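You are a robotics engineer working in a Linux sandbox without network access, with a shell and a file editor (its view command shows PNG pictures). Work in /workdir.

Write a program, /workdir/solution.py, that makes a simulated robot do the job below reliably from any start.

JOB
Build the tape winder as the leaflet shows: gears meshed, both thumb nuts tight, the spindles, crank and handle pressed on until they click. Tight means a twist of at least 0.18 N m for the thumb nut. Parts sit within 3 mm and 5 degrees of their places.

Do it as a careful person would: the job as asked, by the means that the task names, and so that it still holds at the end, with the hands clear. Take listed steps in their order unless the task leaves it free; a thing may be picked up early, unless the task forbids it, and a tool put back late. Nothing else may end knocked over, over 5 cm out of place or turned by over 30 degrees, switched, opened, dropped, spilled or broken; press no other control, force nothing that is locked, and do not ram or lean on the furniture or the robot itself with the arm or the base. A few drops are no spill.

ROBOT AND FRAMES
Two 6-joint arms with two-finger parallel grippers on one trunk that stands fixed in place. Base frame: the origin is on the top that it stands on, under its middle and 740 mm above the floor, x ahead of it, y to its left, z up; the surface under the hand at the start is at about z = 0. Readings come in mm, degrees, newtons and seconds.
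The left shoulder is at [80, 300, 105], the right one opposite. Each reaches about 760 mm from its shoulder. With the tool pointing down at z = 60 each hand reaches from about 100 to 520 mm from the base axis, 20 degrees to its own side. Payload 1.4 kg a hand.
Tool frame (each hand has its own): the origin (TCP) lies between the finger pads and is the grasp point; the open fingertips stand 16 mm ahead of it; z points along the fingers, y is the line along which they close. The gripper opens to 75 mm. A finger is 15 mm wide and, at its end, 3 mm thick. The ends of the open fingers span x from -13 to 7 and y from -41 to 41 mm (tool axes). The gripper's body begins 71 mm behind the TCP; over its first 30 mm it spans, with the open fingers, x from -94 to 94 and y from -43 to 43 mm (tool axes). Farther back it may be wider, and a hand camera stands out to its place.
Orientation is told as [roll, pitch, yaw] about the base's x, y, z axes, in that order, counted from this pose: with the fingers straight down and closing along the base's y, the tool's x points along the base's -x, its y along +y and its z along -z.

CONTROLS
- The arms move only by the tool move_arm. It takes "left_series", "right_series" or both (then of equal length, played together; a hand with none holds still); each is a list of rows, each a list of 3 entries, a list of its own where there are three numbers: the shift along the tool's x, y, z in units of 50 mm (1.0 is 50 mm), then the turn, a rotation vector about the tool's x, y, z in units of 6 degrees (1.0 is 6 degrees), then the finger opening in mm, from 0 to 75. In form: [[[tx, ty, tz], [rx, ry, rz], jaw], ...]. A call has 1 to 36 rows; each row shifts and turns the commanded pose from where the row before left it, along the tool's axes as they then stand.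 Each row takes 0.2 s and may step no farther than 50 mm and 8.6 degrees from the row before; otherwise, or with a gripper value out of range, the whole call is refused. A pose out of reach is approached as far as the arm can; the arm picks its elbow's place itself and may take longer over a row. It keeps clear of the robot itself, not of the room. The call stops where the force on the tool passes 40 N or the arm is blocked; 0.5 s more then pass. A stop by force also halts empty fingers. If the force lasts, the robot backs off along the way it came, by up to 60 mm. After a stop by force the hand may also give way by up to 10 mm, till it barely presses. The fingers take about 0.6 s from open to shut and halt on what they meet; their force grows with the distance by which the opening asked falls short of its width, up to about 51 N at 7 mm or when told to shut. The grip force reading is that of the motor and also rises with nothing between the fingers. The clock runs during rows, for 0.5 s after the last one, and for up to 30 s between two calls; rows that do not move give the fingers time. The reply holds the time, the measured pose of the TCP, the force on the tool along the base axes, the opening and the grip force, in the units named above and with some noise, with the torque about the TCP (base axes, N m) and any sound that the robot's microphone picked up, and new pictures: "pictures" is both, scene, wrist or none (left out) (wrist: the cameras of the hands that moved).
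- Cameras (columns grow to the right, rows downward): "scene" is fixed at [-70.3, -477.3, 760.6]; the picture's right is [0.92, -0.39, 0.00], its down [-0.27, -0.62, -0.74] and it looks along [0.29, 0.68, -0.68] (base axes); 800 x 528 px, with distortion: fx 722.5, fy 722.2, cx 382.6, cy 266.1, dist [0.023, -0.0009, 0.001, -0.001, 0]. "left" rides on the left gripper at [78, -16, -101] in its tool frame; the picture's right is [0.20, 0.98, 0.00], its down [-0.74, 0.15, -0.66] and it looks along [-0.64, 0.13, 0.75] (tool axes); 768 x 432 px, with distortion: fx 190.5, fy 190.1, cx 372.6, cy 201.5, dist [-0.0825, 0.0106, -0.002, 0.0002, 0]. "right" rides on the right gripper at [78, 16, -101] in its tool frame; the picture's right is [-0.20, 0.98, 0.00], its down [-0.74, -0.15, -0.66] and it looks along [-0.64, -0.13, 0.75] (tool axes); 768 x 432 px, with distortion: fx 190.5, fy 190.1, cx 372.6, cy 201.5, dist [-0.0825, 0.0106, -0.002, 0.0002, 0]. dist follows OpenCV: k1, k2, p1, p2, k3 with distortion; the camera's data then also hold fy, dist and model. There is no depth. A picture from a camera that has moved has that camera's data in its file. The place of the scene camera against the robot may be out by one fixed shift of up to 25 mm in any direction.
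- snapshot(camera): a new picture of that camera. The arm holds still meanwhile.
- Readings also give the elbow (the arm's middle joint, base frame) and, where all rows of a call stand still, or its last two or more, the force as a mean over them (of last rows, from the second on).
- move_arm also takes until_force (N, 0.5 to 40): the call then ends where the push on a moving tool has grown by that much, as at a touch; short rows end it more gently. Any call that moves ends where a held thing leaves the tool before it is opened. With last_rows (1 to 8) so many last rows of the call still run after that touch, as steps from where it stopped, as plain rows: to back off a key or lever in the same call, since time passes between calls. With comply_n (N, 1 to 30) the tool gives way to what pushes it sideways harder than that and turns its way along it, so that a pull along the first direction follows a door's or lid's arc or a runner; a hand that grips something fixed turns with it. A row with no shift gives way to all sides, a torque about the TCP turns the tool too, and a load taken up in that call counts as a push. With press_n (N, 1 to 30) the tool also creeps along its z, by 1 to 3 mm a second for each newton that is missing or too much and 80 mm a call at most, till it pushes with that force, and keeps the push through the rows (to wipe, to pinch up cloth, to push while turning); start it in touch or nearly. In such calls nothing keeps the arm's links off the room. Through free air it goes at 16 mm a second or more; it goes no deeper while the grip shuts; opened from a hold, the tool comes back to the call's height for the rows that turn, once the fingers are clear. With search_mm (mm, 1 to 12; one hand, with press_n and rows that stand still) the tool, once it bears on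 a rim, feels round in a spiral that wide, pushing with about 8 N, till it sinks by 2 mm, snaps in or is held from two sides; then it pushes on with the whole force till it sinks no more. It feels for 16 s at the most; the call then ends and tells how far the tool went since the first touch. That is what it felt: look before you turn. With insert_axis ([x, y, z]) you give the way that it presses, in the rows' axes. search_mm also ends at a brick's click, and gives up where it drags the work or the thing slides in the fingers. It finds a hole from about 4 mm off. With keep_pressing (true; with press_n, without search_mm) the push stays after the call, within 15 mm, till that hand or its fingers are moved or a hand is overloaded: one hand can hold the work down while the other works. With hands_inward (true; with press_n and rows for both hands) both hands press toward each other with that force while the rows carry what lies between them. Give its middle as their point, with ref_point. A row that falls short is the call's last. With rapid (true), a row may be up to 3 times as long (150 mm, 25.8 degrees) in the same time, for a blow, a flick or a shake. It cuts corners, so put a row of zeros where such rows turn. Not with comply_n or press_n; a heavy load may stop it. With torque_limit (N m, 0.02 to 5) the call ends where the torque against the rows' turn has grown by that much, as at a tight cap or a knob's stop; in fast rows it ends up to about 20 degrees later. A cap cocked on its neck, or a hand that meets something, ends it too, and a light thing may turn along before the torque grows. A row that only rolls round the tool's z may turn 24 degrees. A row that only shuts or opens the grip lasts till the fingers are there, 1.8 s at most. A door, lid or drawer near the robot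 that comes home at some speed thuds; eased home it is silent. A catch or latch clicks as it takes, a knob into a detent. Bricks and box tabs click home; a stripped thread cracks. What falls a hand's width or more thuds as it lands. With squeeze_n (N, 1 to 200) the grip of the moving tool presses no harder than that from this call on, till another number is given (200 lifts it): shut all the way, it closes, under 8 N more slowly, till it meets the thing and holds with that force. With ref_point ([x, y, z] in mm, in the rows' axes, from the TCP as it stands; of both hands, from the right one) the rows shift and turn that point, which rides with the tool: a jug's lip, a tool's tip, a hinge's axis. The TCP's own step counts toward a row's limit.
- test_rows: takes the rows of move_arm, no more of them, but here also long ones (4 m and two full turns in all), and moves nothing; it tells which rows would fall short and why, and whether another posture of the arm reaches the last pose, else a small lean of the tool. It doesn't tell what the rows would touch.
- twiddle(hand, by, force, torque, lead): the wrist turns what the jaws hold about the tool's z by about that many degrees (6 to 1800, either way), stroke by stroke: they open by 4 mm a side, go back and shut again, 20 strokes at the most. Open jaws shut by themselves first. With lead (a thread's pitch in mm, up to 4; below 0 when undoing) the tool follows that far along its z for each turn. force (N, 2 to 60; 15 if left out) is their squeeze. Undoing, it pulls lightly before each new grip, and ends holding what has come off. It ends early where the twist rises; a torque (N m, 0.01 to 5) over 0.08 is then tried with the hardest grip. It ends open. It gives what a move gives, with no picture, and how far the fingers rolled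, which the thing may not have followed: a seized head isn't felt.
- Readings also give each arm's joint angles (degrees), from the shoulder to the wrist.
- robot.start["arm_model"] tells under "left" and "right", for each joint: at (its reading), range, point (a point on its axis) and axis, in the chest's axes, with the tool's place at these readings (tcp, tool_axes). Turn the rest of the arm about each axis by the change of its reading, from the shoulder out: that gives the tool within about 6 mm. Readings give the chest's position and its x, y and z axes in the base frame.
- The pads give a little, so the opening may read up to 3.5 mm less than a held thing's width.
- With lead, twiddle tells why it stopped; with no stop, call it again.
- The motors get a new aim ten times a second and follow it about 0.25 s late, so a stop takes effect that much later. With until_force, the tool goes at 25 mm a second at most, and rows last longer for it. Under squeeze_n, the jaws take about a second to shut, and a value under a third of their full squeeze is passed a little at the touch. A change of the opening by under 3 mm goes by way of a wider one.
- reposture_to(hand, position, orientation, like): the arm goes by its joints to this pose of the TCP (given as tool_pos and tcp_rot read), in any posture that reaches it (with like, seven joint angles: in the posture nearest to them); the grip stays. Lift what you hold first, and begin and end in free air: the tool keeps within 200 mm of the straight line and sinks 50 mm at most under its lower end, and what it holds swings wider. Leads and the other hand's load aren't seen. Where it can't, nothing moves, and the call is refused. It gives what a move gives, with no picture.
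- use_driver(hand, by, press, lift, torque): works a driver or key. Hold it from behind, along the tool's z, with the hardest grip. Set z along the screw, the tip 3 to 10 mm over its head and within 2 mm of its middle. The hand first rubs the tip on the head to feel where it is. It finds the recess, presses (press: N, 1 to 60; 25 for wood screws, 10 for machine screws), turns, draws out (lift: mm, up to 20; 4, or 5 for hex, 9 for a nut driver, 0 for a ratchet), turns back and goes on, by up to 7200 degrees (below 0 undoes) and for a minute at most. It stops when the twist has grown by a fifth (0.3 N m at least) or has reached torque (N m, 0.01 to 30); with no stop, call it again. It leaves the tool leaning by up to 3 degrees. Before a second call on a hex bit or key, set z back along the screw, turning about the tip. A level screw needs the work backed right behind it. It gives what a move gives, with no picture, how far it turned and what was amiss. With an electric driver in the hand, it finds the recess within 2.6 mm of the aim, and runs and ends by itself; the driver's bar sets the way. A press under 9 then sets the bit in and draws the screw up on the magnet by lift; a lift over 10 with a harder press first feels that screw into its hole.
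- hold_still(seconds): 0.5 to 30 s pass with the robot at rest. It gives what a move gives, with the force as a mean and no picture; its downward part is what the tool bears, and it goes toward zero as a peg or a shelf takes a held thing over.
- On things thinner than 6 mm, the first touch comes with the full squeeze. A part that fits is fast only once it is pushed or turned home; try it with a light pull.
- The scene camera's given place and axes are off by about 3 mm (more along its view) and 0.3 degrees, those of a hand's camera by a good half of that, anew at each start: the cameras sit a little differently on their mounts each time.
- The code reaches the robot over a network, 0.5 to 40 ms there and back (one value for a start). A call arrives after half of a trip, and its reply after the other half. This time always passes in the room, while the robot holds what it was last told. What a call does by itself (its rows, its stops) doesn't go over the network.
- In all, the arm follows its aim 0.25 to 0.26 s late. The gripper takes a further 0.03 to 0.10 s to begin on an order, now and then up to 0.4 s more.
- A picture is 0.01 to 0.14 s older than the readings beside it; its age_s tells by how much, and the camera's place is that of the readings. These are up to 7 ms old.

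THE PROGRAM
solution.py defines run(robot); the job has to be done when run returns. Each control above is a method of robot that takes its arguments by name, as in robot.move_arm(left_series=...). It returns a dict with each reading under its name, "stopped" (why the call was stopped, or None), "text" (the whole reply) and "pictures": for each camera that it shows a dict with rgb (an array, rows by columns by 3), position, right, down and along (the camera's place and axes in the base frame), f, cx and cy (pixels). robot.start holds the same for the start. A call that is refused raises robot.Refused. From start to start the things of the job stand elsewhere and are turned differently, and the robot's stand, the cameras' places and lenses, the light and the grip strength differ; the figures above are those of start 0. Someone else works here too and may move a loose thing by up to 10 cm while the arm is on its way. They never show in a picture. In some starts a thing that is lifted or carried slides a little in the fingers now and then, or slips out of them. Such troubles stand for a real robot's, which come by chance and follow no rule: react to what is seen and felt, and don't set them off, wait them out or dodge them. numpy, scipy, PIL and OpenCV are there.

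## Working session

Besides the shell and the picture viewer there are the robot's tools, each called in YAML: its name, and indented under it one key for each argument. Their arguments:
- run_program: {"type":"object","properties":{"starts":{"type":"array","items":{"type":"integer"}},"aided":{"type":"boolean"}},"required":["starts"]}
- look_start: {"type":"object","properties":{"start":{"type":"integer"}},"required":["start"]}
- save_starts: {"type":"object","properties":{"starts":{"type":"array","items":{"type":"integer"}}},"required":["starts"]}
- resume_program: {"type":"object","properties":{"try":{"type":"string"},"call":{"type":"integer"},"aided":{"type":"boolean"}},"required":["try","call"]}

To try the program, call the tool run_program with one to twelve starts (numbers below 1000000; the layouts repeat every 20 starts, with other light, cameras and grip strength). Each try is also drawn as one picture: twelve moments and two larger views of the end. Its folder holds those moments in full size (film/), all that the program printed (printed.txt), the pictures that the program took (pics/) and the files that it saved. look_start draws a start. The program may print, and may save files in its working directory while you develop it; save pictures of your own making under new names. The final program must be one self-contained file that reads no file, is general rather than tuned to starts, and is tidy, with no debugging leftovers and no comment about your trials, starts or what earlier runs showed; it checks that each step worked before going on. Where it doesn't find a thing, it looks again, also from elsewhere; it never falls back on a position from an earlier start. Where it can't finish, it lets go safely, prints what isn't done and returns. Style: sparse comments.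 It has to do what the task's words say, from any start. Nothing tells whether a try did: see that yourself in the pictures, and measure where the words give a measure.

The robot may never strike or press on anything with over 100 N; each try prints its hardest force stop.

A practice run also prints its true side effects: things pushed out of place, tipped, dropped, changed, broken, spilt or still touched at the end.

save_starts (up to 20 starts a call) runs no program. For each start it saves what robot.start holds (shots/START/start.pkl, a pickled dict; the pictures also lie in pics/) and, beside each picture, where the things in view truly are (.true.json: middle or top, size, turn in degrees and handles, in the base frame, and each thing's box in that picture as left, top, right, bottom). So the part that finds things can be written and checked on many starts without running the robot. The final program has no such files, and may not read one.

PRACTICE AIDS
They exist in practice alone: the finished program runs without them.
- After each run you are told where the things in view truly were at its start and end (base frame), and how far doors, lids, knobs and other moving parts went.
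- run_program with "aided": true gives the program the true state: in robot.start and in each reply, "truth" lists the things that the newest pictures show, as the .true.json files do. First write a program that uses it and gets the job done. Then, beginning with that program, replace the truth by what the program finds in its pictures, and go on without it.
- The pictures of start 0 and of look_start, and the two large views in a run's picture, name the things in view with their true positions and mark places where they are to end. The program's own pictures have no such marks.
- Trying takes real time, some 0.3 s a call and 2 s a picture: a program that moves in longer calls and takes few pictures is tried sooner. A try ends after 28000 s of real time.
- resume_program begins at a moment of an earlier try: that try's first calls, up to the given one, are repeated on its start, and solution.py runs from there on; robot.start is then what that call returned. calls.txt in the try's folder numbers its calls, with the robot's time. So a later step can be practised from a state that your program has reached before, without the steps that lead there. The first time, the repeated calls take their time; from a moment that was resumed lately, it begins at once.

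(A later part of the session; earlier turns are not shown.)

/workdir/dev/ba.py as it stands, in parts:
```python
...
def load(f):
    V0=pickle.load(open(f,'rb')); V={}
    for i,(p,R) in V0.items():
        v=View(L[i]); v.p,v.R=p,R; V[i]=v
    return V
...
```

View /tmp/m.png

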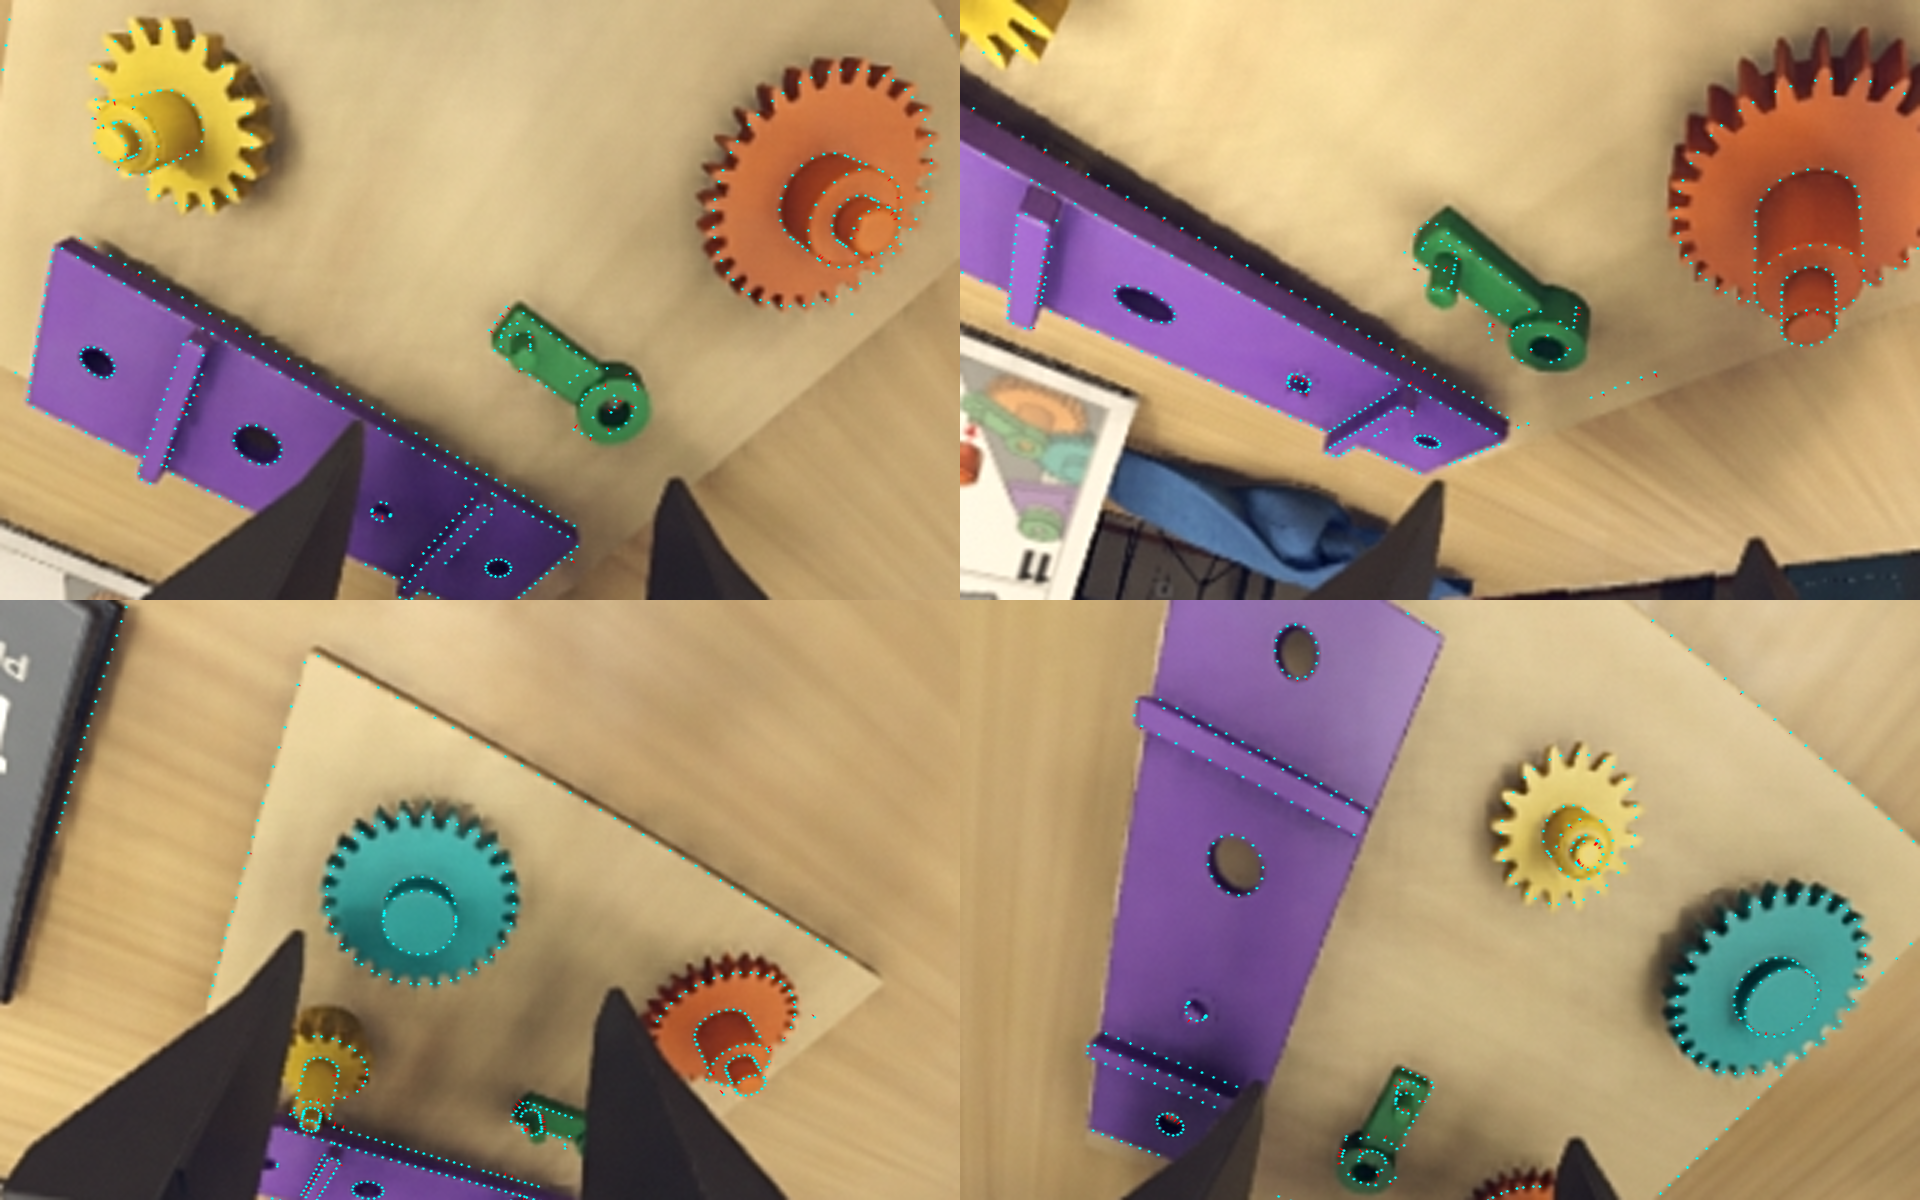

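```bash
cd /workdir; ls; ls dev runs; cat dev/geo.py dev/kin.py; ls /tmp/*.pkl
```

```text
dev
pics
runs
shots
solution.py
start0
dev:
ba.py
geo.py
kin.py
model.py
mont.py
vis.py
x0.py
x1.py
x2.py

runs:
002_start0
003_start0
004_start0
004_start4
import numpy as np, cv2, pickle
from scipy.spatial.transform import Rotation as Rot
R0=np.diag([-1.,1.,-1.])
def rot(rpy): return Rot.from_euler('xyz',rpy,degrees=True).as_matrix()@R0
def rpy(R): return Rot.from_matrix(R@R0).as_euler('xyz',degrees=True)
def rv(v): return cv2.Rodrigues(np.asarray(v,float))[0]
def rz(a): return rv([0,0,np.radians(a)])
class Cam:
    def __init__(s,pic=None):
        if pic is None: return
        s.rgb=pic['rgb']; s.p=np.array(pic['position'],float)
        u,_,vt=np.linalg.svd(np.array([pic['right'],pic['down'],pic['along']],float).T); s.R=u@vt
        s.K=np.array([[pic['f'],0,pic['cx']],[0,pic['fy'],pic['cy']],[0,0,1]]); s.d=np.array(pic['dist'],float)
    def copy(s):
        c=Cam(); c.__dict__.update(s.__dict__); return c
    def moved(s,x):
        c=s.copy(); c.p=s.p+x[:3]; c.R=rv(x[3:6])@s.R; return c
    def proj(s,P):
        Q=(np.asarray(P,float)-s.p)@s.R
        z=np.maximum(Q[...,2],1e-3); x=Q[...,0]/z; y=Q[...,1]/z; r=x*x+y*y
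        k1,k2,p1,p2,k3=s.d; g=1+r*(k1+r*(k2+r*k3))
        return np.stack([s.K[0,0]*(x*g+2*p1*x*y+p2*(r+2*x*x))+s.K[0,2],s.K[1,1]*(y*g+p1*(r+2*y*y)+2*p2*x*y)+s.K[1,2]],-1)
    def rays(s,uv):
        uv=np.asarray(uv,float).reshape(-1,1,2)
        n=cv2.undistortPointsIter(uv,s.K,s.d,None,None,(3,40,1e-9)).reshape(-1,2)
        return np.c_[n,np.ones(len(n))]@s.R.T
    def onz(s,uv,z):
        d=s.rays(uv); return s.p+d*((z-s.p[2])/d[:,2])[:,None]
    def rect(s,z,x0,x1,y0,y1,k):
        X,Y=np.meshgrid(np.arange(x1,x0,-1/k),np.arange(y1,y0,-1/k),indexing='ij')
        uv=s.proj(np.stack([X,Y,np.full_like(X,z)],-1)).astype('f4')
        return cv2.remap(s.rgb,uv[...,0],uv[...,1],cv2.INTER_CUBIC)
def grid(im,crop,k,step=20):
    x0,y0,x1,y1=crop
    o=cv2.resize(im[y0:y1,x0:x1,::-1],None,fx=k,fy=k,interpolation=cv2.INTER_CUBIC).copy()
    for x in range((x0//step+1)*step,x1,step):
        X=int((x-x0+.5)*k); cv2.line(o,(X,0),(X,8),(255,255,255),1); cv2.putText(o,str(x),(X-12,20),0,.4,(255,255,255),1)
    for y in range((y0//step+1)*step,y1,step):
        Y=int((y-y0+.5)*k); cv2.line(o,(0,Y),(8,Y),(255,255,255),1); cv2.putText(o,str(y),(10,Y+4),0,.4,(255,255,255),1)
    return o
from geo import *
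class Kin:
    def __init__(s,start,hand='left'):
        m=start['arm_model'][hand]; k=[0,1,3,4,5,6]; o=np.array(start['chest position'])
        s.at=np.radians(m['at'])[k]; s.pt=np.array(m['point'])[k]+o; s.ax=np.array(m['axis'])[k]; s.ax/=np.linalg.norm(s.ax,axis=1)[:,None]
        s.rng=np.radians(m['range'])[k]; s.tcp=np.array(m['tcp'])+o; u,_,vt=np.linalg.svd(np.array(m['tool_axes']).T); s.R=u@vt
    def fk(s,q):
        R=np.eye(3); t=np.zeros(3); A=[];P=[]
        for i in range(6):
            A.append(R@s.ax[i]); P.append(R@s.pt[i]+t)
            Q=rv(s.ax[i]*(q[i]-s.at[i])); t=t+R@(s.pt[i]-Q@s.pt[i]); R=R@Q
        p=R@s.tcp+t; A=np.array(A);P=np.array(P)
        return p,R@s.R,np.vstack([np.cross(A,p-P).T,A.T])
    def ik(s,p,R,q):
        q=np.array(q,float)
        for _ in range(40):
            a,Q,J=s.fk(q); e=np.r_[p-a,Rot.from_matrix(R@Q.T).as_rotvec()]
            W=np.array([1,1,1,200,200,200.]); J=J*W[:,None]; e=e*W
            if np.abs(e).max()<1e-3: break
            d=np.linalg.solve(J.T@J+np.eye(6)*4,J.T@e); q+=d*min(1,.3/np.abs(d).max())
        return q,np.abs(e).max()
def joints(r,h='left'): return np.radians(r[h+'_joint angles'])[[0,1,3,4,5,6]]
/tmp/G.pkl
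/tmp/V.pkl
/tmp/V2.pkl
```

```bash
cd /workdir; cat dev/vis.py dev/model.py
```

```text
import numpy as np, cv2
from geo import *

GAM=2.0
def pose(p=(0,0,0),R=None):
    T=np.eye(4); T[:3,3]=p
    if R is not None: T[:3,:3]=R
    return T
def at(T,P): return np.asarray(P,float)@T[:3,:3].T+T[:3,3]
def inv(T): return pose(-T[:3,:3].T@T[:3,3],T[:3,:3].T)

class Body:
    def __init__(s,kind,T,shapes): s.kind=kind; s.T=T; s.shapes=shapes

def outline(shapes,eye,step):
    """points, tangents, shape index, tag for edges; counts depend on step only"""
    P=[];D=[];I=[]
    def add(p,d,i): P.append(p); D.append(np.broadcast_to(d,p.shape)); I.append(np.full(len(p),i))
    def circle(x,y,r,z,i,n):
        a=np.arange(n)*2*np.pi/n; c,s=np.cos(a),np.sin(a)
        add(np.c_[x+r*c,y+r*s,0*a+z],np.c_[-s,c,0*a],i)
    def line(a,b,i,n):
        a,b=np.array(a,float),np.array(b,float); t=(np.arange(n)+.5)/n
        add(a+t[:,None]*(b-a),(b-a)/np.linalg.norm(b-a),i)
    for i,sh in enumerate(shapes):
        k=sh[0]
        if k=='cyl':
            x,y,r,z0,z1=sh[2:7]; n=24 if len(sh)<8 else sh[7]
            if n==0: continue
            circle(x,y,r,z1,i,n); circle(x,y,r,z0,i,n)
            d=np.hypot(eye[0]-x,eye[1]-y); a=np.arctan2(eye[1]-y,eye[0]-x); b=np.arccos(min(1,r/max(d,1e-6)))
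            for t in (a-b,a+b): line([x+r*np.cos(t),y+r*np.sin(t),z0],[x+r*np.cos(t),y+r*np.sin(t),z1],i,6)
        elif k=='ring': circle(*sh[2:6],i,16)
        elif k=='box':
            x0,x1,y0,y1,z0,z1=sh[2:8]; nx,ny=sh[8:10]
            for z in (z0,z1):
                for y in (y0,y1):
                    if nx: line([x0,y,z],[x1,y,z],i,nx)
                for x in (x0,x1):
                    if ny: line([x,y0,z],[x,y1,z],i,ny)
        elif k=='gear':
            n,r,half,z0,z1=sh[2:7]
            for sg in (-1,1):
                a=np.arange(n)*2*np.pi/n+sg*half/r; t=a-sg*.35
                add(np.c_[r*np.cos(a),r*np.sin(a),0*a+z1],np.c_[np.cos(t),np.sin(t),0*a],i)
    return np.vstack(P),np.vstack(D),np.concatenate(I)

def cast(bodies,eye,dirs):
    n=len(dirs); best=np.where(dirs[:,2]<-1e-6,-eye[2]/np.minimum(dirs[:,2],-1e-6),1e6); who=np.full(n,-1); 
    for b,B in enumerate(bodies):
        o=at(inv(B.T),eye); D=dirs@B.T[:3,:3]; D=np.where(np.abs(D)<1e-9,1e-9,D)
        for i,sh in enumerate(B.shapes):
            k=sh[0]
            if k=='ring': continue
            if k=='box':
                lo=(np.array(sh[2:8:2])-o)/D; hi=(np.array(sh[3:8:2])-o)/D
                a=np.minimum(lo,hi); t0=a.max(1); t1=np.maximum(lo,hi).min(1); face=a.argmax(1)
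            else:
                x,y,r,z0,z1=sh[2:7] if k=='cyl' else (0,0,sh[3]+1.5,sh[5],sh[6])
                ox,oy=o[0]-x,o[1]-y; A=D[:,0]**2+D[:,1]**2; Bq=ox*D[:,0]+oy*D[:,1]; q=Bq*Bq-A*(ox*ox+oy*oy-r*r)
                w=np.sqrt(np.maximum(q,0)); s0=(-Bq-w)/A; s1=np.where(q>0,(-Bq+w)/A,-1)
                lo=(z0-o[2])/D[:,2]; hi=(z1-o[2])/D[:,2]; a=np.minimum(lo,hi)
                t0=np.maximum(s0,a); t1=np.minimum(s1,np.maximum(lo,hi)); face=np.where(a>s0,2,0)
            hit=(t0<t1)&(t0>0)&(t0<best); best=np.where(hit,t0,best); who=np.where(hit,(b*32+i)*4+face,who)
    return who,best

FING=[np.array([(8,0,16),(8,2,16),(-6,0,16),(-6,2,16),(8,7,-10),(8,0,-10),(-24,0,-10)],float),np.array([(8,7,-10),(8,0,-10),(-24,0,-10),(8,25,-55),(8,25,-65),(8,0,-65),(-45,0,-45),(-45,0,-65)],float)]
class View(Cam):
    def __init__(s,r,hand='left'):
        Cam.__init__(s,r['pictures'][hand]); s.r=r
        s.tool=pose(r[hand+'_tool_pos'],rot(r[hand+'_tcp_rot'])); s.mount=inv(s.tool)@pose(s.p,s.R)
        s.img=cv2.GaussianBlur(255*(s.rgb.astype("f4")/255)**GAM,(0,0),.6)
        m=np.ones(s.rgb.shape[:2],'u1'); w=r[hand+'_grip_width']/2
        for sg in (-1,1):
            for F in FING:
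                u=s.proj(at(s.tool,(F+[0,w,0])*[1,sg,1])); cv2.fillConvexPoly(m,cv2.convexHull(np.round(u).astype('i4')),0)
        m[262:]=0; m[:1]=0; m[:,:1]=0; m[:,-1:]=0
        s.cls=classes(s.rgb,wood_colour(s.rgb[:260]))
        s.free=cv2.distanceTransform(m,cv2.DIST_L2,3)

def sample(img,u): 
    return cv2.remap(img,u[...,0].astype('f4'),u[...,1].astype('f4'),cv2.INTER_LINEAR,borderMode=cv2.BORDER_CONSTANT)

def edges(v,bodies,use,reach,clear=1.6,coarse=False):
    """visible clean model edges and where the picture has them"""
    out=[]
    for b in use:
        B=bodies[b]; P,D,I=outline(B.shapes,at(inv(B.T),v.p),1)
        out.append((np.full(len(P),b),np.arange(len(P)),I,P,at(B.T,P),D@B.T[:3,:3].T,np.array([B.shapes[i][0] in('ring','gear') for i in I])))
    bi,ix,I,P,W,D,flat=[np.concatenate(a) for a in zip(*out)]
    Q=(W-v.p)@v.R; u=v.proj(W); t=v.proj(W+D*.05)-u; tl=np.linalg.norm(t,axis=1); t/=tl[:,None]+1e-12
    ok=(Q[:,2]>20)&(np.hypot(Q[:,0],Q[:,1])<1.9*Q[:,2])&(sample(v.free,u[None])[0]>3.5)&(tl>.01)
    bi,ix,I,P,W,u,t,flat=[a[ok] for a in (bi,ix,I,P,W,u,t,flat)]
    if not len(u): return None
    n=np.c_[-t[:,1],t[:,0]]; offs=np.array([-clear,-.25,0,.25,clear])
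    d=v.rays((u[:,None]+offs[:,None]*n[:,None]).reshape(-1,2)); d/=np.linalg.norm(d,axis=1)[:,None]
    who,dep=[a.reshape(-1,5) for a in cast(bodies,v.p,d)]
    dist=np.linalg.norm(W-v.p,axis=1); own=who//4==(bi*32+I)[:,None]
    seen=np.maximum(dep[:,1],dep[:,3])>dist-1.2
    ok=seen&(who[:,0]==who[:,1])&(who[:,3]==who[:,4])&np.where(flat,np.abs(dep[:,2]-dist)<1,(who[:,1]!=who[:,3])&(own[:,1]|own[:,3])&(np.minimum(dep[:,1],dep[:,3])>dist-6))
    if not coarse: ok&=~((W[:,2]<9.3)&(P[:,2]<.1)&np.array([bodies[b].kind!='base' for b in bi]))
    ok&=~(np.array([bodies[b].kind=='base' for b in bi])&(I<2)&(who[:,0]>=0)&(who[:,4]>=0)&(who[:,0]//128==who[:,4]//128))
    bi,ix,I,P,W,u,t,n,who,flat=[a[ok] for a in (bi,ix,I,P,W,u,t,n,who,flat)]
    if not len(u): return None
    if coarse:
        mat=np.zeros(len(bodies)*32+1,int)
        for b,B in enumerate(bodies):
            for i,sh in enumerate(B.shapes): mat[b*32+i]=CLS.get(sh[1],0)
        ma,mb=mat[who[:,0]//4],mat[who[:,4]//4]; A=np.maximum(ma,mb); sg=np.where(ma>mb,1,-1)
        s=np.arange(-reach-3,reach+3.01,1.)
        g=(u[:,None]+s[:,None]*n[:,None]).astype('f4')
        c=cv2.remap(v.cls,g[...,0],g[...,1],cv2.INTER_NEAREST); fr=sample(v.free,g)>1
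        f=np.where(c==A[:,None],1.,-1.)*fr*sg[:,None]
        cs=np.cumsum(np.c_[np.zeros(len(f)),f],1); sc=(2*cs[:,3:-3]-cs[:,:-6]-cs[:,6:])/6; s=s[2:-3]+.5
        k=(sc-.3*np.abs(s)/reach).argmax(1); r=np.arange(len(k)); off=s[k]; st=sc[r,k]*30; ok=(st>20)&(ma!=mb)&~flat
        return dict(b=bi[ok],ix=ix[ok],sh=I[ok],P=P[ok],W=W[ok],u=(u+off[:,None]*n)[ok],n=n[ok],off=off[ok],st=st[ok],who=who[ok],u0=u[ok])
    s=np.arange(-reach-1,reach+1.01,.25)
    g=u[:,None]+s[:,None]*n[:,None]
    pr=sum(sample(v.img,g+k*t[:,None]) for k in (-.6,0,.6))/3
    dv=pr[:,4:]-pr[:,:-4]; s=s[2:-2]
    lev=((pr.mean((1,2))+4)/255)**(1-1/GAM)*GAM
    m=np.linalg.norm(dv,axis=2)/lev[:,None]*(sample(v.free,g[:,2:-2])>2)
    pk=np.zeros_like(m); pk[:,1:-1]=np.where((m[:,1:-1]>=m[:,:-2])&(m[:,1:-1]>m[:,2:]),m[:,1:-1],0)
    k=np.clip((pk*np.exp(-.5*(s/(reach+.5))**2)).argmax(1),1,len(s)-2); r=np.arange(len(k))
    a,b,c=m[r,k-1],m[r,k],m[r,k+1]
    off=s[k]+.25*np.clip(.5*(a-c)/np.minimum(a-2*b+c,-1e-6),-.5,.5); st=pk[r,k]
    ok=st>3
    return dict(b=bi[ok],ix=ix[ok],sh=I[ok],P=P[ok],W=W[ok],u=(u+off[:,None]*n)[ok],n=n[ok],off=off[ok],st=st[ok],who=who[ok],u0=u[ok])

def draw(v,bodies,e,crop=(0,0,768,270),k=2):
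    x0,y0,x1,y1=crop
    o=cv2.resize(v.rgb[y0:y1,x0:x1,::-1],None,fx=k,fy=k,interpolation=cv2.INTER_CUBIC).copy()
    f=lambda u:tuple(np.round(((u-[x0,y0]+.5)*k-.5)*16).astype(int))
    if e:
        for u,w in zip(e['u'],v.proj(e['W'])):
            cv2.line(o,f(u),f(w),(0,0,255),1,cv2.LINE_AA,4); cv2.circle(o,f(w),12,(255,255,0),-1,cv2.LINE_AA,4)
    return o

def wood_colour(rgb):
    x=rgb[::3,::3].reshape(-1,3).astype('f4')+1; a=np.log(x[:,0]/x[:,1]); b=np.log(x[:,2]/x[:,1])
    ok=(x[:,1]>60)&(x[:,0]<254)&(a>0)&(a<.45)&(b<-.15)&(b>-.8)
    return np.median(x[ok],0) if ok.sum()>200 else np.array([210,175,115.])
NAMES=['wood','grey','white','red','orange','yellow','green','teal','blue','purple','other']
def classes(rgb,wood):
    x=cv2.GaussianBlur(rgb.astype('f4'),(0,0),.7)*(np.array([205,172,118])/wood).astype('f4')
    h,s,val=cv2.split(cv2.cvtColor(x,cv2.COLOR_RGB2HSV))
    c=np.full(h.shape,10,'u1')
    c[(h>24)&(h<52)&(s>.27)]=0
    c[(s<=.27)|((h>170)&(h<260)&(s<.42))]=1
    lit=val>25
    c[((h>335)|(h<5))&(s>.4)&lit]=3
    c[(h>=5)&(((h<28)&(s>.62))|((h<24)&(s>.4)))&lit]=4
    c[(h>38)&(h<62)&(s>.6)&lit]=5
    c[(h>85)&(h<155)&(s>.3)&lit]=6
    c[(h>=155)&(h<198)&(s>.3)&lit]=7
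    c[(h>=205)&(h<245)&(s>.5)&lit]=8
    c[(h>=252)&(h<305)&(s>.3)&lit]=9
    return c
PAL=np.array([(120,170,200),(90,90,90),(255,255,255),(0,0,255),(0,128,255),(0,255,255),(0,200,0),(200,200,0),(255,0,0),(200,0,150),(0,0,0)],'u1')

CLS=dict(wood=0,grey=1,steel=1,white=1,red=3,orange=4,yellow=5,green=6,teal=7,blue=8,purple=9)
def jac(v,W,n):
    """d(pixel along n)/d(world point)"""
    u=v.proj(W); return np.stack([((v.proj(W+e*.01)-u)*n).sum(1)*100 for e in np.eye(3)],1)
def fit_cam(v,bodies,use,steps,sig=(8,3)):
    p0,R0_=v.p.copy(),v.R.copy()
    for reach,coarse,sc in steps:
        e=edges(v,bodies,use,reach,coarse=coarse)
        if e is None or len(e['u'])<10: return None
        for it in range(5):
            r=((e['u']-v.proj(e['W']))*e['n']).sum(1); g=jac(v,e['W'],e['n']); J=-np.c_[g,np.cross(e['W']-v.p,g)]
            w=np.minimum(e['st']/15,1)/(1+(r/sc)**2)/sc**2
            Lm=np.diag(np.r_[[sig[0]**-2.]*3,[np.radians(sig[1])**-2]*3]); x0=np.r_[v.p-p0,Rot.from_matrix(v.R@R0_.T).as_rotvec()]
            H=J.T@(J*w[:,None])+Lm; x=np.linalg.solve(H,J.T@(w*r)-Lm@x0); v.p=v.p+x[:3]; v.R=rv(x[3:])@v.R
    e['r']=r; e['H']=H
    return e
import numpy as np
G=dict(nz=3,cn=26,tn=26,bx=75,by=105,bz=16,mx=75,my=105,mz=6,s1x=32,s1y=-21.3,s2x=-6.5,s2y=-43.5,s3x=-45,s3y=-66,sr=4,sz=23,fr=6,fz=17,rx=32,ry=70,rr=4,rz=75,
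 ax=110,ay=100,tx=110,ty=100,
 br=11,b1=9.3,b2=6,b3=4,wr=12,w1=4.2,pr=8,p1=4.3,nr=13,n1=4.2,spr=8,spz=9,sp2=4,hr=9,hz=24,
 dx=27,dy=84,dz=8,dh=70,dhr=4.5,dby=-21.3,dbr=7,dr0=46,dr1=50,drx=27,drz=16,dpy=21.3,dpr=3,dpz=14,
 c_z=10,c_r=26,c_h=1.5,c_hr=11,c_hz=29,c_pr=5.5, t_z0=12,t_z=22,t_r=26,t_h=1.5,t_hr=10, y_z0=12,y_z=22,y_r=16,y_h=1.5,y_br=13,y_sr=6,y_sz=41,y_pr=3.5,
 k_r=11,k_z=12,k_h=5.5,k_w=7,k_l=36,k_z0=0,k_z1=7,k_p=30,k_pr=3.5,k_pz=17,
 trx=-70,try_=0,kx=-70,ky=50)
def shapes(kind,G=G):
    class g: pass
    g.__dict__ if 0 else None
    g=type('g',(),G)
    if kind=='base':
        S=[('box','grey',-g.bx,g.bx,-g.by,g.by,g.mz,g.bz,40,50),('box','grey',-g.mx,g.mx,-g.my,g.my,0,g.mz,40,50)]
        for x,y in ((g.s1x,g.s1y),(g.s2x,g.s2y),(g.s3x,g.s3y)): S+=[('cyl','steel',x,y,g.fr,g.bz,g.fz,16),('cyl','steel',x,y,g.sr,g.fz,g.sz,12)]
        for y in (-g.ry,g.ry): S+=[('cyl','steel',g.rx,y,g.rr,g.bz,g.rz,12)]
        return S
    if kind=='trayA': return [('box','wood',-g.ax,g.ax,-g.ay,g.ay,0,9,40,40)]
    if kind=='trayB': return [('box','wood',-g.tx,g.tx,-g.ty,g.ty,0,9,40,40)]
    if kind=='bearing': return [('cyl','steel',0,0,g.br,0,7),('ring','',0,0,g.b1,7),('ring','',0,0,g.b2,7)]
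    if kind=='washer': return [('cyl','steel',0,0,g.wr,0,2)]
    if kind=='pillar': return [('cyl','white',0,0,g.pr,0,34),('ring','',0,0,g.p1,34)]
    if kind=='nut': return [('cyl','green',0,0,g.nr,g.nz,14),('ring','',0,0,g.n1,14)]
    if kind in('red','blue'): return [('cyl',kind,0,0,g.spr,0,g.spz),('cyl',kind,0,0,g.sp2,g.spz,21,12)]
    if kind=='handle': return [('cyl','orange',0,0,g.hr,0,g.hz)]
    if kind=='deck': return [('box','purple',-g.dx,g.dx,-g.dy,g.dy,0,g.dz,16,44),('box','purple',-g.drx,g.drx,g.dr0,g.dr1,g.dz,g.drz,14,2),('box','purple',-g.drx,g.drx,-g.dr1,-g.dr0,g.dz,g.drz,14,2),('ring','',0,g.dh,g.dhr,g.dz),('ring','',0,-g.dh,g.dhr,g.dz),('ring','',0,g.dby,g.dbr,g.dz),('cyl','purple',0,g.dpy,g.dpr,g.dz,g.dpz,10)]
    if kind=='orange': return [('gear',kind,g.cn,g.c_r,g.c_h,0,g.c_z),('cyl',kind,0,0,g.c_hr,g.c_z,g.c_hz),('cyl',kind,0,0,g.c_pr,g.c_hz,38,16)]
    if kind=='teal': return [('gear',kind,g.tn,g.t_r,g.t_h,g.t_z0,g.t_z),('cyl',kind,0,0,g.t_hr,g.t_z,28),('cyl',kind,0,0,17,0,g.t_z0,0)]
    if kind=='yellow': return [('gear',kind,16,g.y_r,g.y_h,g.y_z0,g.y_z),('cyl',kind,0,0,g.y_br,0,g.y_z0),('cyl',kind,0,0,g.y_sr,g.y_z,g.y_sz,16),('cyl',kind,0,0,g.y_pr,g.y_sz,46,12)]
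    if kind=='crank': return [('cyl','green',0,0,g.k_r,0,g.k_z),('ring','',0,0,g.k_h,g.k_z),('box','green',-g.k_w,g.k_w,-g.k_l,0,g.k_z0,g.k_z1,5,12),('cyl','green',0,-g.k_p,g.k_pr,g.k_z1,g.k_pz,12)]
```

```bash
cd /workdir; cat dev/ba.py dev/x2.py dev/mont.py
```

```text
import sys; sys.path.insert(0,'dev')
from vis import *; from kin import *; from model import *; from mont import mont
import copy, os
L=pickle.load(open('runs/004_start4/log.pkl','rb')); K=Kin(L[0])
PA=[('bearing',-81,62,15),('bearing',-81,0,15),('bearing',-81,-62,15),('washer',-27,62,18),('washer',-27,0,18),('red',-27,-62,9),('nut',27,62,9),('nut',27,0,9),('blue',27,-62,9),('pillar',81,62,9),('pillar',81,0,9),('handle',81,-62,9)]
G.update(Bx=262,By=192,Ba=-9,Dx=374,Dy=465,Da=2,ox=-143,oy=60,oa=0,tex=-143,tey=-60,tea=0,yx=-70,yy=-65,ya=0,ka=0,tra=0,bx=74,by=104,tx=108,ty=100,try_=-3,Ax=0,Ay=0)
def world(G):
    TB=pose([G['Bx'],G['By'],0],rz(G['Ba'])); TA=pose([320,-45,0]); TD=pose([G['Dx'],G['Dy'],0],rz(G['Da']))
    B=[Body('base',TB,shapes('base',G)),Body('trayA',TA@pose([G['Ax'],G['Ay'],0]),shapes('trayA',G)),Body('trayB',TD@pose([G['trx'],G['try_'],0],rz(G['tra'])),shapes('trayB',G))]
    for k,x,y,z in PA: B.append(Body(k,TA@pose([x,y,z]),shapes(k,G)))
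    for k,x,y,z,a in [('deck',0,0,18,0),('orange',G['ox'],G['oy'],9,G['oa']),('teal',G['tex'],G['tey'],9,G['tea']),('yellow',G['yx'],G['yy'],9,G['ya']),('crank',G['kx'],G['ky'],9,G['ka'])]: B.append(Body(k,TD@pose([x,y,z],rz(a)),shapes(k,G)))
    return B
def load(f):
    V0=pickle.load(open(f,'rb')); V={}
    for i,(p,R) in V0.items():
        v=View(L[i]); v.p,v.R=p,R; V[i]=v
    return V
def pts(B,v,e):
    W=np.zeros((len(e['b']),3))
    for b in np.unique(e['b']):
        m=e['b']==b; W[m]=at(B[b].T,outline(B[b].shapes,at(inv(B[b].T),v.p),1)[0][e['ix'][m]])
    return W
def ba(V,G,keys,reach,sc,coarse=False,teeth=True,prior=3.):
    B=world(G); nk=len(keys); H=np.eye(nk)/prior**2; g=np.zeros(nk); keep=[]; tot=[]
    B2=[]
    for k in keys:
        G2=dict(G); G2[k]+=.01; W2=world(G2); ch=[b for b in range(len(B)) if W2[b].shapes!=B[b].shapes or not np.array_equal(W2[b].T,B[b].T)]; B2.append((W2,ch))
    for i,v in V.items():
        e=edges(v,B,range(len(B)),reach,coarse=coarse)
        if not teeth:
            m=np.array([B[b].shapes[s][0]!='gear' for b,s in zip(e['b'],e['sh'])]); e={k:a[m] for k,a in e.items()}
        r=e['off']; gw=jac(v,e['W'],e['n']); Jc=-np.c_[gw,np.cross(e['W']-v.p,gw)]; Jm=np.zeros((len(r),nk))
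        for k,(W2,ch) in enumerate(B2):
            m=np.isin(e['b'],ch)
            if m.any(): Jm[m,k]=((pts(W2,v,dict(b=e['b'][m],ix=e['ix'][m]))-e['W'][m])*gw[m]).sum(1)*100
        w=np.minimum(e['st']/15,1)/(1+(r/sc)**2)/sc**2
        A=Jc.T@(Jc*w[:,None])+np.diag([.1]*3+[3000]*3); C=Jc.T@(Jm*w[:,None]); a=Jc.T@(w*r); Ai=np.linalg.inv(A)
        H+=Jm.T@(Jm*w[:,None])-C.T@Ai@C; g+=Jm.T@(w*r)-C.T@Ai@a; keep.append((v,Ai,C,a)); tot.append(r)
    x=np.linalg.solve(H,g)
    for k,d in zip(keys,x): G[k]+=d
    for v,Ai,C,a in keep:
        d=Ai@(a-C@x); v.p=v.p+d[:3]; v.R=rv(d[3:])@v.R
    r=np.concatenate(tot); print(reach,len(r),np.median(np.abs(r)).round(3),np.abs(x).max().round(2),flush=True)
    return dict(zip(keys,np.sqrt(np.diag(np.linalg.inv(H)))))
def save(V,G): pickle.dump({i:(v.p,v.R) for i,v in V.items()},open('/tmp/V2.pkl','wb')); pickle.dump(G,open('/tmp/G.pkl','wb'))
if __name__=='__main__':
    V=load('/tmp/V.pkl'); V.pop(28)
    poses='Bx By Ba Dx Dy Da ox oy tex tey yx yy kx ky trx try_ tx ty'.split()
    for r,sc in ((5,2),(4,1.5),(3,1)): ba(V,G,poses+['bx','by','bz','mz'],r,sc,teeth=False)
    keys=[k for k in G if k not in 'oa tea ya c_r c_h t_r t_h y_r y_h t_z0 y_z0 k_z0 dx dy'.split()]
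    for r,sc in ((3,1),(3,.8),(2,.6),(2,.5),(2,.5),(1.5,.4),(1.5,.4)): s=ba(V,G,keys,r,sc,teeth=False,prior=.5)
    print(' '.join(f'{k}={G[k]:.2f}' for k in keys)); save(V,G)
import numpy as np, time, pickle, os, sys
from scipy.spatial.transform import Rotation as Rot
R0=np.diag([-1.,1.,-1.])
def rot(rpy): return Rot.from_euler('xyz',rpy,degrees=True).as_matrix()@R0
def rpy(R): return Rot.from_matrix(R@R0).as_euler('xyz',degrees=True)
def rows_to(p,R,p1,R1,jaw,step=25,ast=6,n=None):
    d=np.array(p1,float)-p; rv=Rot.from_matrix(R.T@R1).as_rotvec()
    n=n or max(1,int(np.ceil(max(np.linalg.norm(d)/step,np.degrees(np.linalg.norm(rv))/ast))))
    rows=[]; Rk=R
    for k in range(n):
        rows.append([list(Rk.T@d/n/50),list(np.degrees(rv)/n/6),jaw]); Rk=Rk@Rot.from_rotvec(rv/n).as_matrix()
    return rows
def run(robot):
    s=robot.start
    T={t['name']:t for t in s['truth']}
    p=np.array(s['left_tool_pos']);R=rot(s['left_tcp_rot'])
    log=[s]
    def go(p1,a,pic=True,jaw=75):
        nonlocal p,R
        R1=rot(a)
        r=robot.move_arm(left_series=rows_to(p,R,p1,R1,jaw)+[[[0,0,0],[0,0,0],jaw]]*2,pictures='wrist' if pic else 'none'); p=np.array(p1,float);R=R1
        print(len(log),np.round(p1),a,r['left_tool_pos'],r['left_tcp_rot'],r['stopped'])
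        if pic: log.append(r)
    b=np.array(T['winder base']['centre']); b[2]=0
    for d,a in [([0,0,140],[0,0,0]),([20,0,105],[0,0,0]),([-20,0,105],[0,0,0]),([30,-40,105],[0,0,-20]),([0,-60,105],[0,0,-60]),([0,-60,105],[0,0,-100]),([0,0,105],[0,0,-90]),([20,40,105],[0,0,30]),([20,40,105],[0,0,70]),([0,0,105],[0,0,60]),([40,0,110],[0,-25,0]),([20,-50,110],[0,-30,-20]),([20,0,110],[0,20,0]),([-40,-50,105],[0,0,0])]:
        go(b+d,a)
    go(b+[-40,-50,45],[0,0,0]); go(b+[-20,-20,45],[0,0,0],jaw=30); go(b+[-20,-20,45],[0,-30,0],jaw=10);go(b+[-20,-20,110],[0,0,0],jaw=0)
    for d,a in [([300,0,110],[0,0,-45]),([270,-40,70],[0,0,-45]),([240,17,50],[0,0,-45]),([240,-45,50],[0,0,-60]),([293,17,50],[0,0,-45]),([347,17,65],[0,0,-40]),([390,17,75],[0,-10,-40]),([380,-60,75],[0,-25,-45]),([330,-100,60],[0,-25,-55]),([400,-105,65],[0,-30,-50]),([280,-60,55],[0,-35,-55]),([300,-20,70],[0,0,-110]),([330,0,75],[0,0,0]),([330,0,115],[0,0,20])]:
        go(d,a)
    go([330,150,130],[0,-20,0]); go([420,100,110],[0,-35,0]); go([420,200,110],[0,-35,0]); go([420,300,110],[0,-35,0]);go([330,330,120],[0,0,0])
    c=np.array(T['double gear']['centre']); c[2]=0
    for d,a in [([60,40,120],[0,0,20]),([60,40,85],[0,0,20]),([0,0,70],[0,0,20]),([70,0,85],[0,0,20]),([20,110,80],[0,0,40]),([90,90,70],[0,0,30]),([140,40,70],[0,0,0]),([120,40,85],[0,0,80]),([80,60,85],[0,0,110]),([80,60,85],[0,0,-50]),([110,60,80],[0,-30,20]),([50,120,80],[0,-35,45])]:
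        go(c+d,a)
    pickle.dump(log,open('log.pkl','wb'))
import sys,cv2,numpy as np
def mont(files,out,cols=2,scale=1.0,crop=None):
    ims=[]
    for f in files:
        im=cv2.imread(f) if isinstance(f,str) else f
        if crop: im=im[crop[1]:crop[3],crop[0]:crop[2]]
        im=cv2.resize(im,None,fx=scale,fy=scale,interpolation=cv2.INTER_CUBIC if scale>1 else cv2.INTER_AREA)
        if isinstance(f,str): cv2.putText(im,f.split('/')[-1][:-4],(3,14),0,0.5,(255,255,255),1)
        ims.append(im)
    h=max(i.shape[0] for i in ims); w=max(i.shape[1] for i in ims)
    ims=[cv2.copyMakeBorder(i,0,h-i.shape[0],0,w-i.shape[1],0) for i in ims]
    while len(ims)%cols: ims.append(np.zeros_like(ims[0]))
    cv2.imwrite(out,np.vstack([np.hstack(ims[r:r+cols]) for r in range(0,len(ims),cols)]))
if __name__=='__main__':
    import argparse
    a=argparse.ArgumentParser(); a.add_argument('f',nargs='+'); a.add_argument('-c',type=int,default=2); a.add_argument('-s',type=float,default=1); a.add_argument('-x',default=None); a.add_argument('-o',default='/tmp/m.png')
    a=a.parse_args(); mont(a.f,a.o,a.c,a.s,[int(v) for v in a.x.split(',')] if a.x else None)
```

```bash
cd /workdir; cp /tmp/G.pkl /tmp/V2.pkl /tmp/V.pkl dev/; python3 -c "
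import pickle
G=pickle.load(open('dev/G.pkl','rb'));print(' '.join(f'{k}={v:.2f}' for k,v in G.items()))
s=pickle.load(open('shots/0/start.pkl','rb'))
print(s.keys()); print(s['arm_model']['left']); print(s['text'][:1500] if 'text' in s else '')
print({k:(v if k!='rgb' else v.shape) for k,v in s['pictures']['left'].items()})
"; ls start0/pics pics shots/0 shots/0/pics runs/004_start4 | head -60; cat shots/0/pics/000_scene.true.json | head -c 1500
```

```text
nz=3.83 cn=26.00 tn=26.00 bx=72.89 by=102.60 bz=15.94 mx=74.76 my=103.35 mz=4.00 s1x=30.18 s1y=-21.27 s2x=-6.69 s2y=-42.52 s3x=-43.57 s3y=-63.77 sr=2.86 sz=23.23 fr=5.79 fz=16.55 rx=30.34 ry=68.01 rr=3.82 rz=74.33 ax=109.35 ay=99.32 tx=109.47 ty=104.37 br=10.61 b1=9.21 b2=6.09 b3=4.00 wr=11.92 w1=4.20 pr=7.97 p1=4.21 nr=12.78 n1=4.24 spr=7.95 spz=8.19 sp2=3.97 hr=9.19 hz=23.66 dx=27.00 dy=84.00 dz=8.19 dh=68.19 dhr=4.57 dby=-21.35 dbr=7.11 dr0=42.52 dr1=47.67 drx=27.03 drz=15.95 dpy=21.11 dpr=3.04 dpz=10.63 c_z=10.55 c_r=26.00 c_h=1.23 c_hr=10.03 c_hz=28.49 c_pr=4.94 t_z0=12.00 t_z=20.09 t_r=26.00 t_h=1.24 t_hr=9.74 y_z0=12.00 y_z=20.52 y_r=16.00 y_h=1.24 y_br=13.46 y_sr=5.95 y_sz=40.74 y_pr=2.79 k_r=11.10 k_z=13.01 k_h=4.97 k_w=6.65 k_l=37.25 k_z0=0.00 k_z1=8.73 k_p=30.26 k_pr=3.93 k_pz=15.91 trx=-75.23 try_=-5.39 kx=-70.14 ky=53.69 Bx=261.87 By=191.72 Ba=-8.58 Dx=373.30 Dy=465.04 Da=1.71 ox=-143.23 oy=60.14 oa=6.86 tex=-143.22 tey=-60.07 tea=6.89 yx=-70.14 yy=-65.06 ya=0.01 ka=0.07 tra=0.06 Ax=-0.26 Ay=0.22
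dict_keys(['stopped', 'text', 'time', 'left_tool_pos', 'left_tcp_rot', 'left_force', 'left_torque', 'left_grip_width', 'left_grasp_force', 'left_joint angles', 'left_elbow', 'right_tool_pos', 'right_tcp_rot', 'right_force', 'right_torque', 'right_grip_width', 'right_grasp_force', 'right_joint angles', 'right_elbow', 'chest position', 'chest axes', 'pictures', 'arm_model'])
{'at': [0.6, 25.31, 0.0, 76.44, 78.89, 89.54, 0.55], 'range': [[-148.0, 173.0], [-88.0, 118.0], [0.0, 0.0], [2.0, 175.0], [-88.0, 88.0], [2.0, 178.0], [-118.0, 118.0]], 'point': [[60.0, 300.0, -40.9], [80.0, 299.8, 0.0], [80.0, 299.8, 0.0], [192.8, 298.6, 238.7], [444.9, 295.9, 247.5], [483.6, 295.5, 173.1], [443.7, 295.7, 138.3]], 'axis': [[0.0, 0.0, -1.0], [0.0105, 0.9999, 0.0], [0.0, 0.0, 0.0], [0.0105, 0.9999, 0.0], [0.0105, 0.9999, 0.0], [0.9999, -0.0105, -0.0113], [0.0114, 0.008, 0.9999]], 'slides': [False, False, False, False, False, False, False], 'tcp': [398.2, 294.7, 7.8], 'tool_axes': [[-0.9999, 0.0009, 0.0113], [0.0008, 1.0, -0.008], [-0.0114, -0.008, -0.9999]]}
time: 0.0
left_tool_pos: [398.1, 294.7, 112.8]
left_tcp_rot: [-0.5, 0.7, -0.1]
left_force: [0.5, 0.1, -0.5]
left_torque: [-0.03, -0.02, 0.02]
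left_grip_width: 75.0
left_grasp_force: 0.1
left_joint angles: [0.6, 25.3, 0.0, 76.4, 78.9, 89.5, 0.6]
left_elbow: [193.0, 296.2, 344.4]
right_tool_pos: [397.3, -295.6, 119.2]
right_tcp_rot: [0.5, 1.8, 0.1]
right_force: [0.5, -0.4, -1.1]
right_torque: [0.02, -0.03, 0.0]
right_grip_width: 74.6
right_grasp_force: 0.0
right_joint angles: [0.5, 26.4, 0.0, 73.7, 81.8, 89.5, 0.4]
right_elbow: [197.2, -298.4, 342.6]
chest position: [-0.0, -0.0, 105.0]
chest axes: [[1.0, 0.0, 0.0], [0.0, 1.0, 0.0], [0.0, 0.0, 1.0]]
{'position': array([321.7, 280. , 215.2]), 'right': array([-0.2017,  0.9795, -0.006 ]), 'down': array([0.7464, 0.1577, 0.6466]), 'along': array([ 0.6342,  0.1259, -0.7628]), 'f': 190.5, 'cx': 372.6, 'cy': 201.5, 'fy': 190.1, 'dist': array([-0.0825,  0.0106, -0.002 ,  0.0002,  0.    ]), 'model': 'radial', 'age_s': 0.101, 'rgb': (432, 768, 3)}
pics:

runs/004_start4:
calls.txt
film
film.png
log.pkl
pics
printed.txt
solution.py

shots/0:
pics
start.pkl

shots/0/pics:
000_left.json
000_left.png
000_left.true.json
000_right.json
000_right.png
000_right.true.json
000_scene.json
000_scene.png
000_scene.true.json

start0/pics:
000_left.json
000_left.png
000_right.json
000_right.png
000_scene.json
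000_scene.png
{"time_s": 0.0, "things": [{"name": "winder base", "centre": [305.0, 200.0, 38.0], "size": [210.0, 150.0, 75.0], "yaw": -90.0, "tilt": 0, "foot_top_z": [0.0, 75.0], "box": [372, 219, 526, 355]}, {"name": "ball bearing", "centre": [239.0, 17.0, 19.0], "size": [22.0, 21.0, 7.0], "yaw": -90.0, "tilt": 0, "foot_top_z": [15.0, 22.0], "box": [456, 380, 474, 396]}, {"name": "ball bearing", "centre": [239.0, -45.0, 19.0], "size": [22.0, 21.0, 7.0], "yaw": -90.0, "tilt": 0, "foot_top_z": [15.0, 22.0], "box": [480, 416, 499, 434]}, {"name": "ball bearing", "centre": [239.0, -107.0, 19.0], "size": [22.0, 21.0, 7.0], "yaw": -90.0, "tilt": 0, "foot_top_z": [15.0, 22.0], "box": [506, 457, 526, 477]}, {"name": "crank gear", "centre": [265.0, 532.0, 28.0], "size": [56.0, 56.0, 38.0], "yaw": -98.0, "tilt": 0, "foot_top_z": [9.0, 47.0], "box": [325, 154, 356, 184]}, {"name": "double gear", "centre": [247.0, 414.0, 23.0], "size": [56.0, 56.0, 28.0], "yaw": -98.0, "tilt": 0, "foot_top_z": [9.0, 37.0], "box": [338, 195, 373, 221]}, {"name": "spindle gear", "centre": [319.0, 398.0, 32.0], "size": [36.0, 36.0, 46.0], "yaw": -98.0, "tilt": 0, "foot_top_z": [9.0, 55.0], "box": [388, 186, 410, 214]}, {"name": "cassette deck", "centre": [397.0, 452.0, 26.0], "size": [168.0, 54.0, 16.0], "yaw": -98.0, "tilt": 0, "foot_top_z": [18.0, 34.0], "box": [399, 145, 458, 207]}, {"name": "pillar", "centre": [401.0, 17.0, 26.0], "size": [16.0, 15.0, 34.0], "yaw": -90.0, "tilt": 0, "foot_top_z": [9.0, 43.0], "box":
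```

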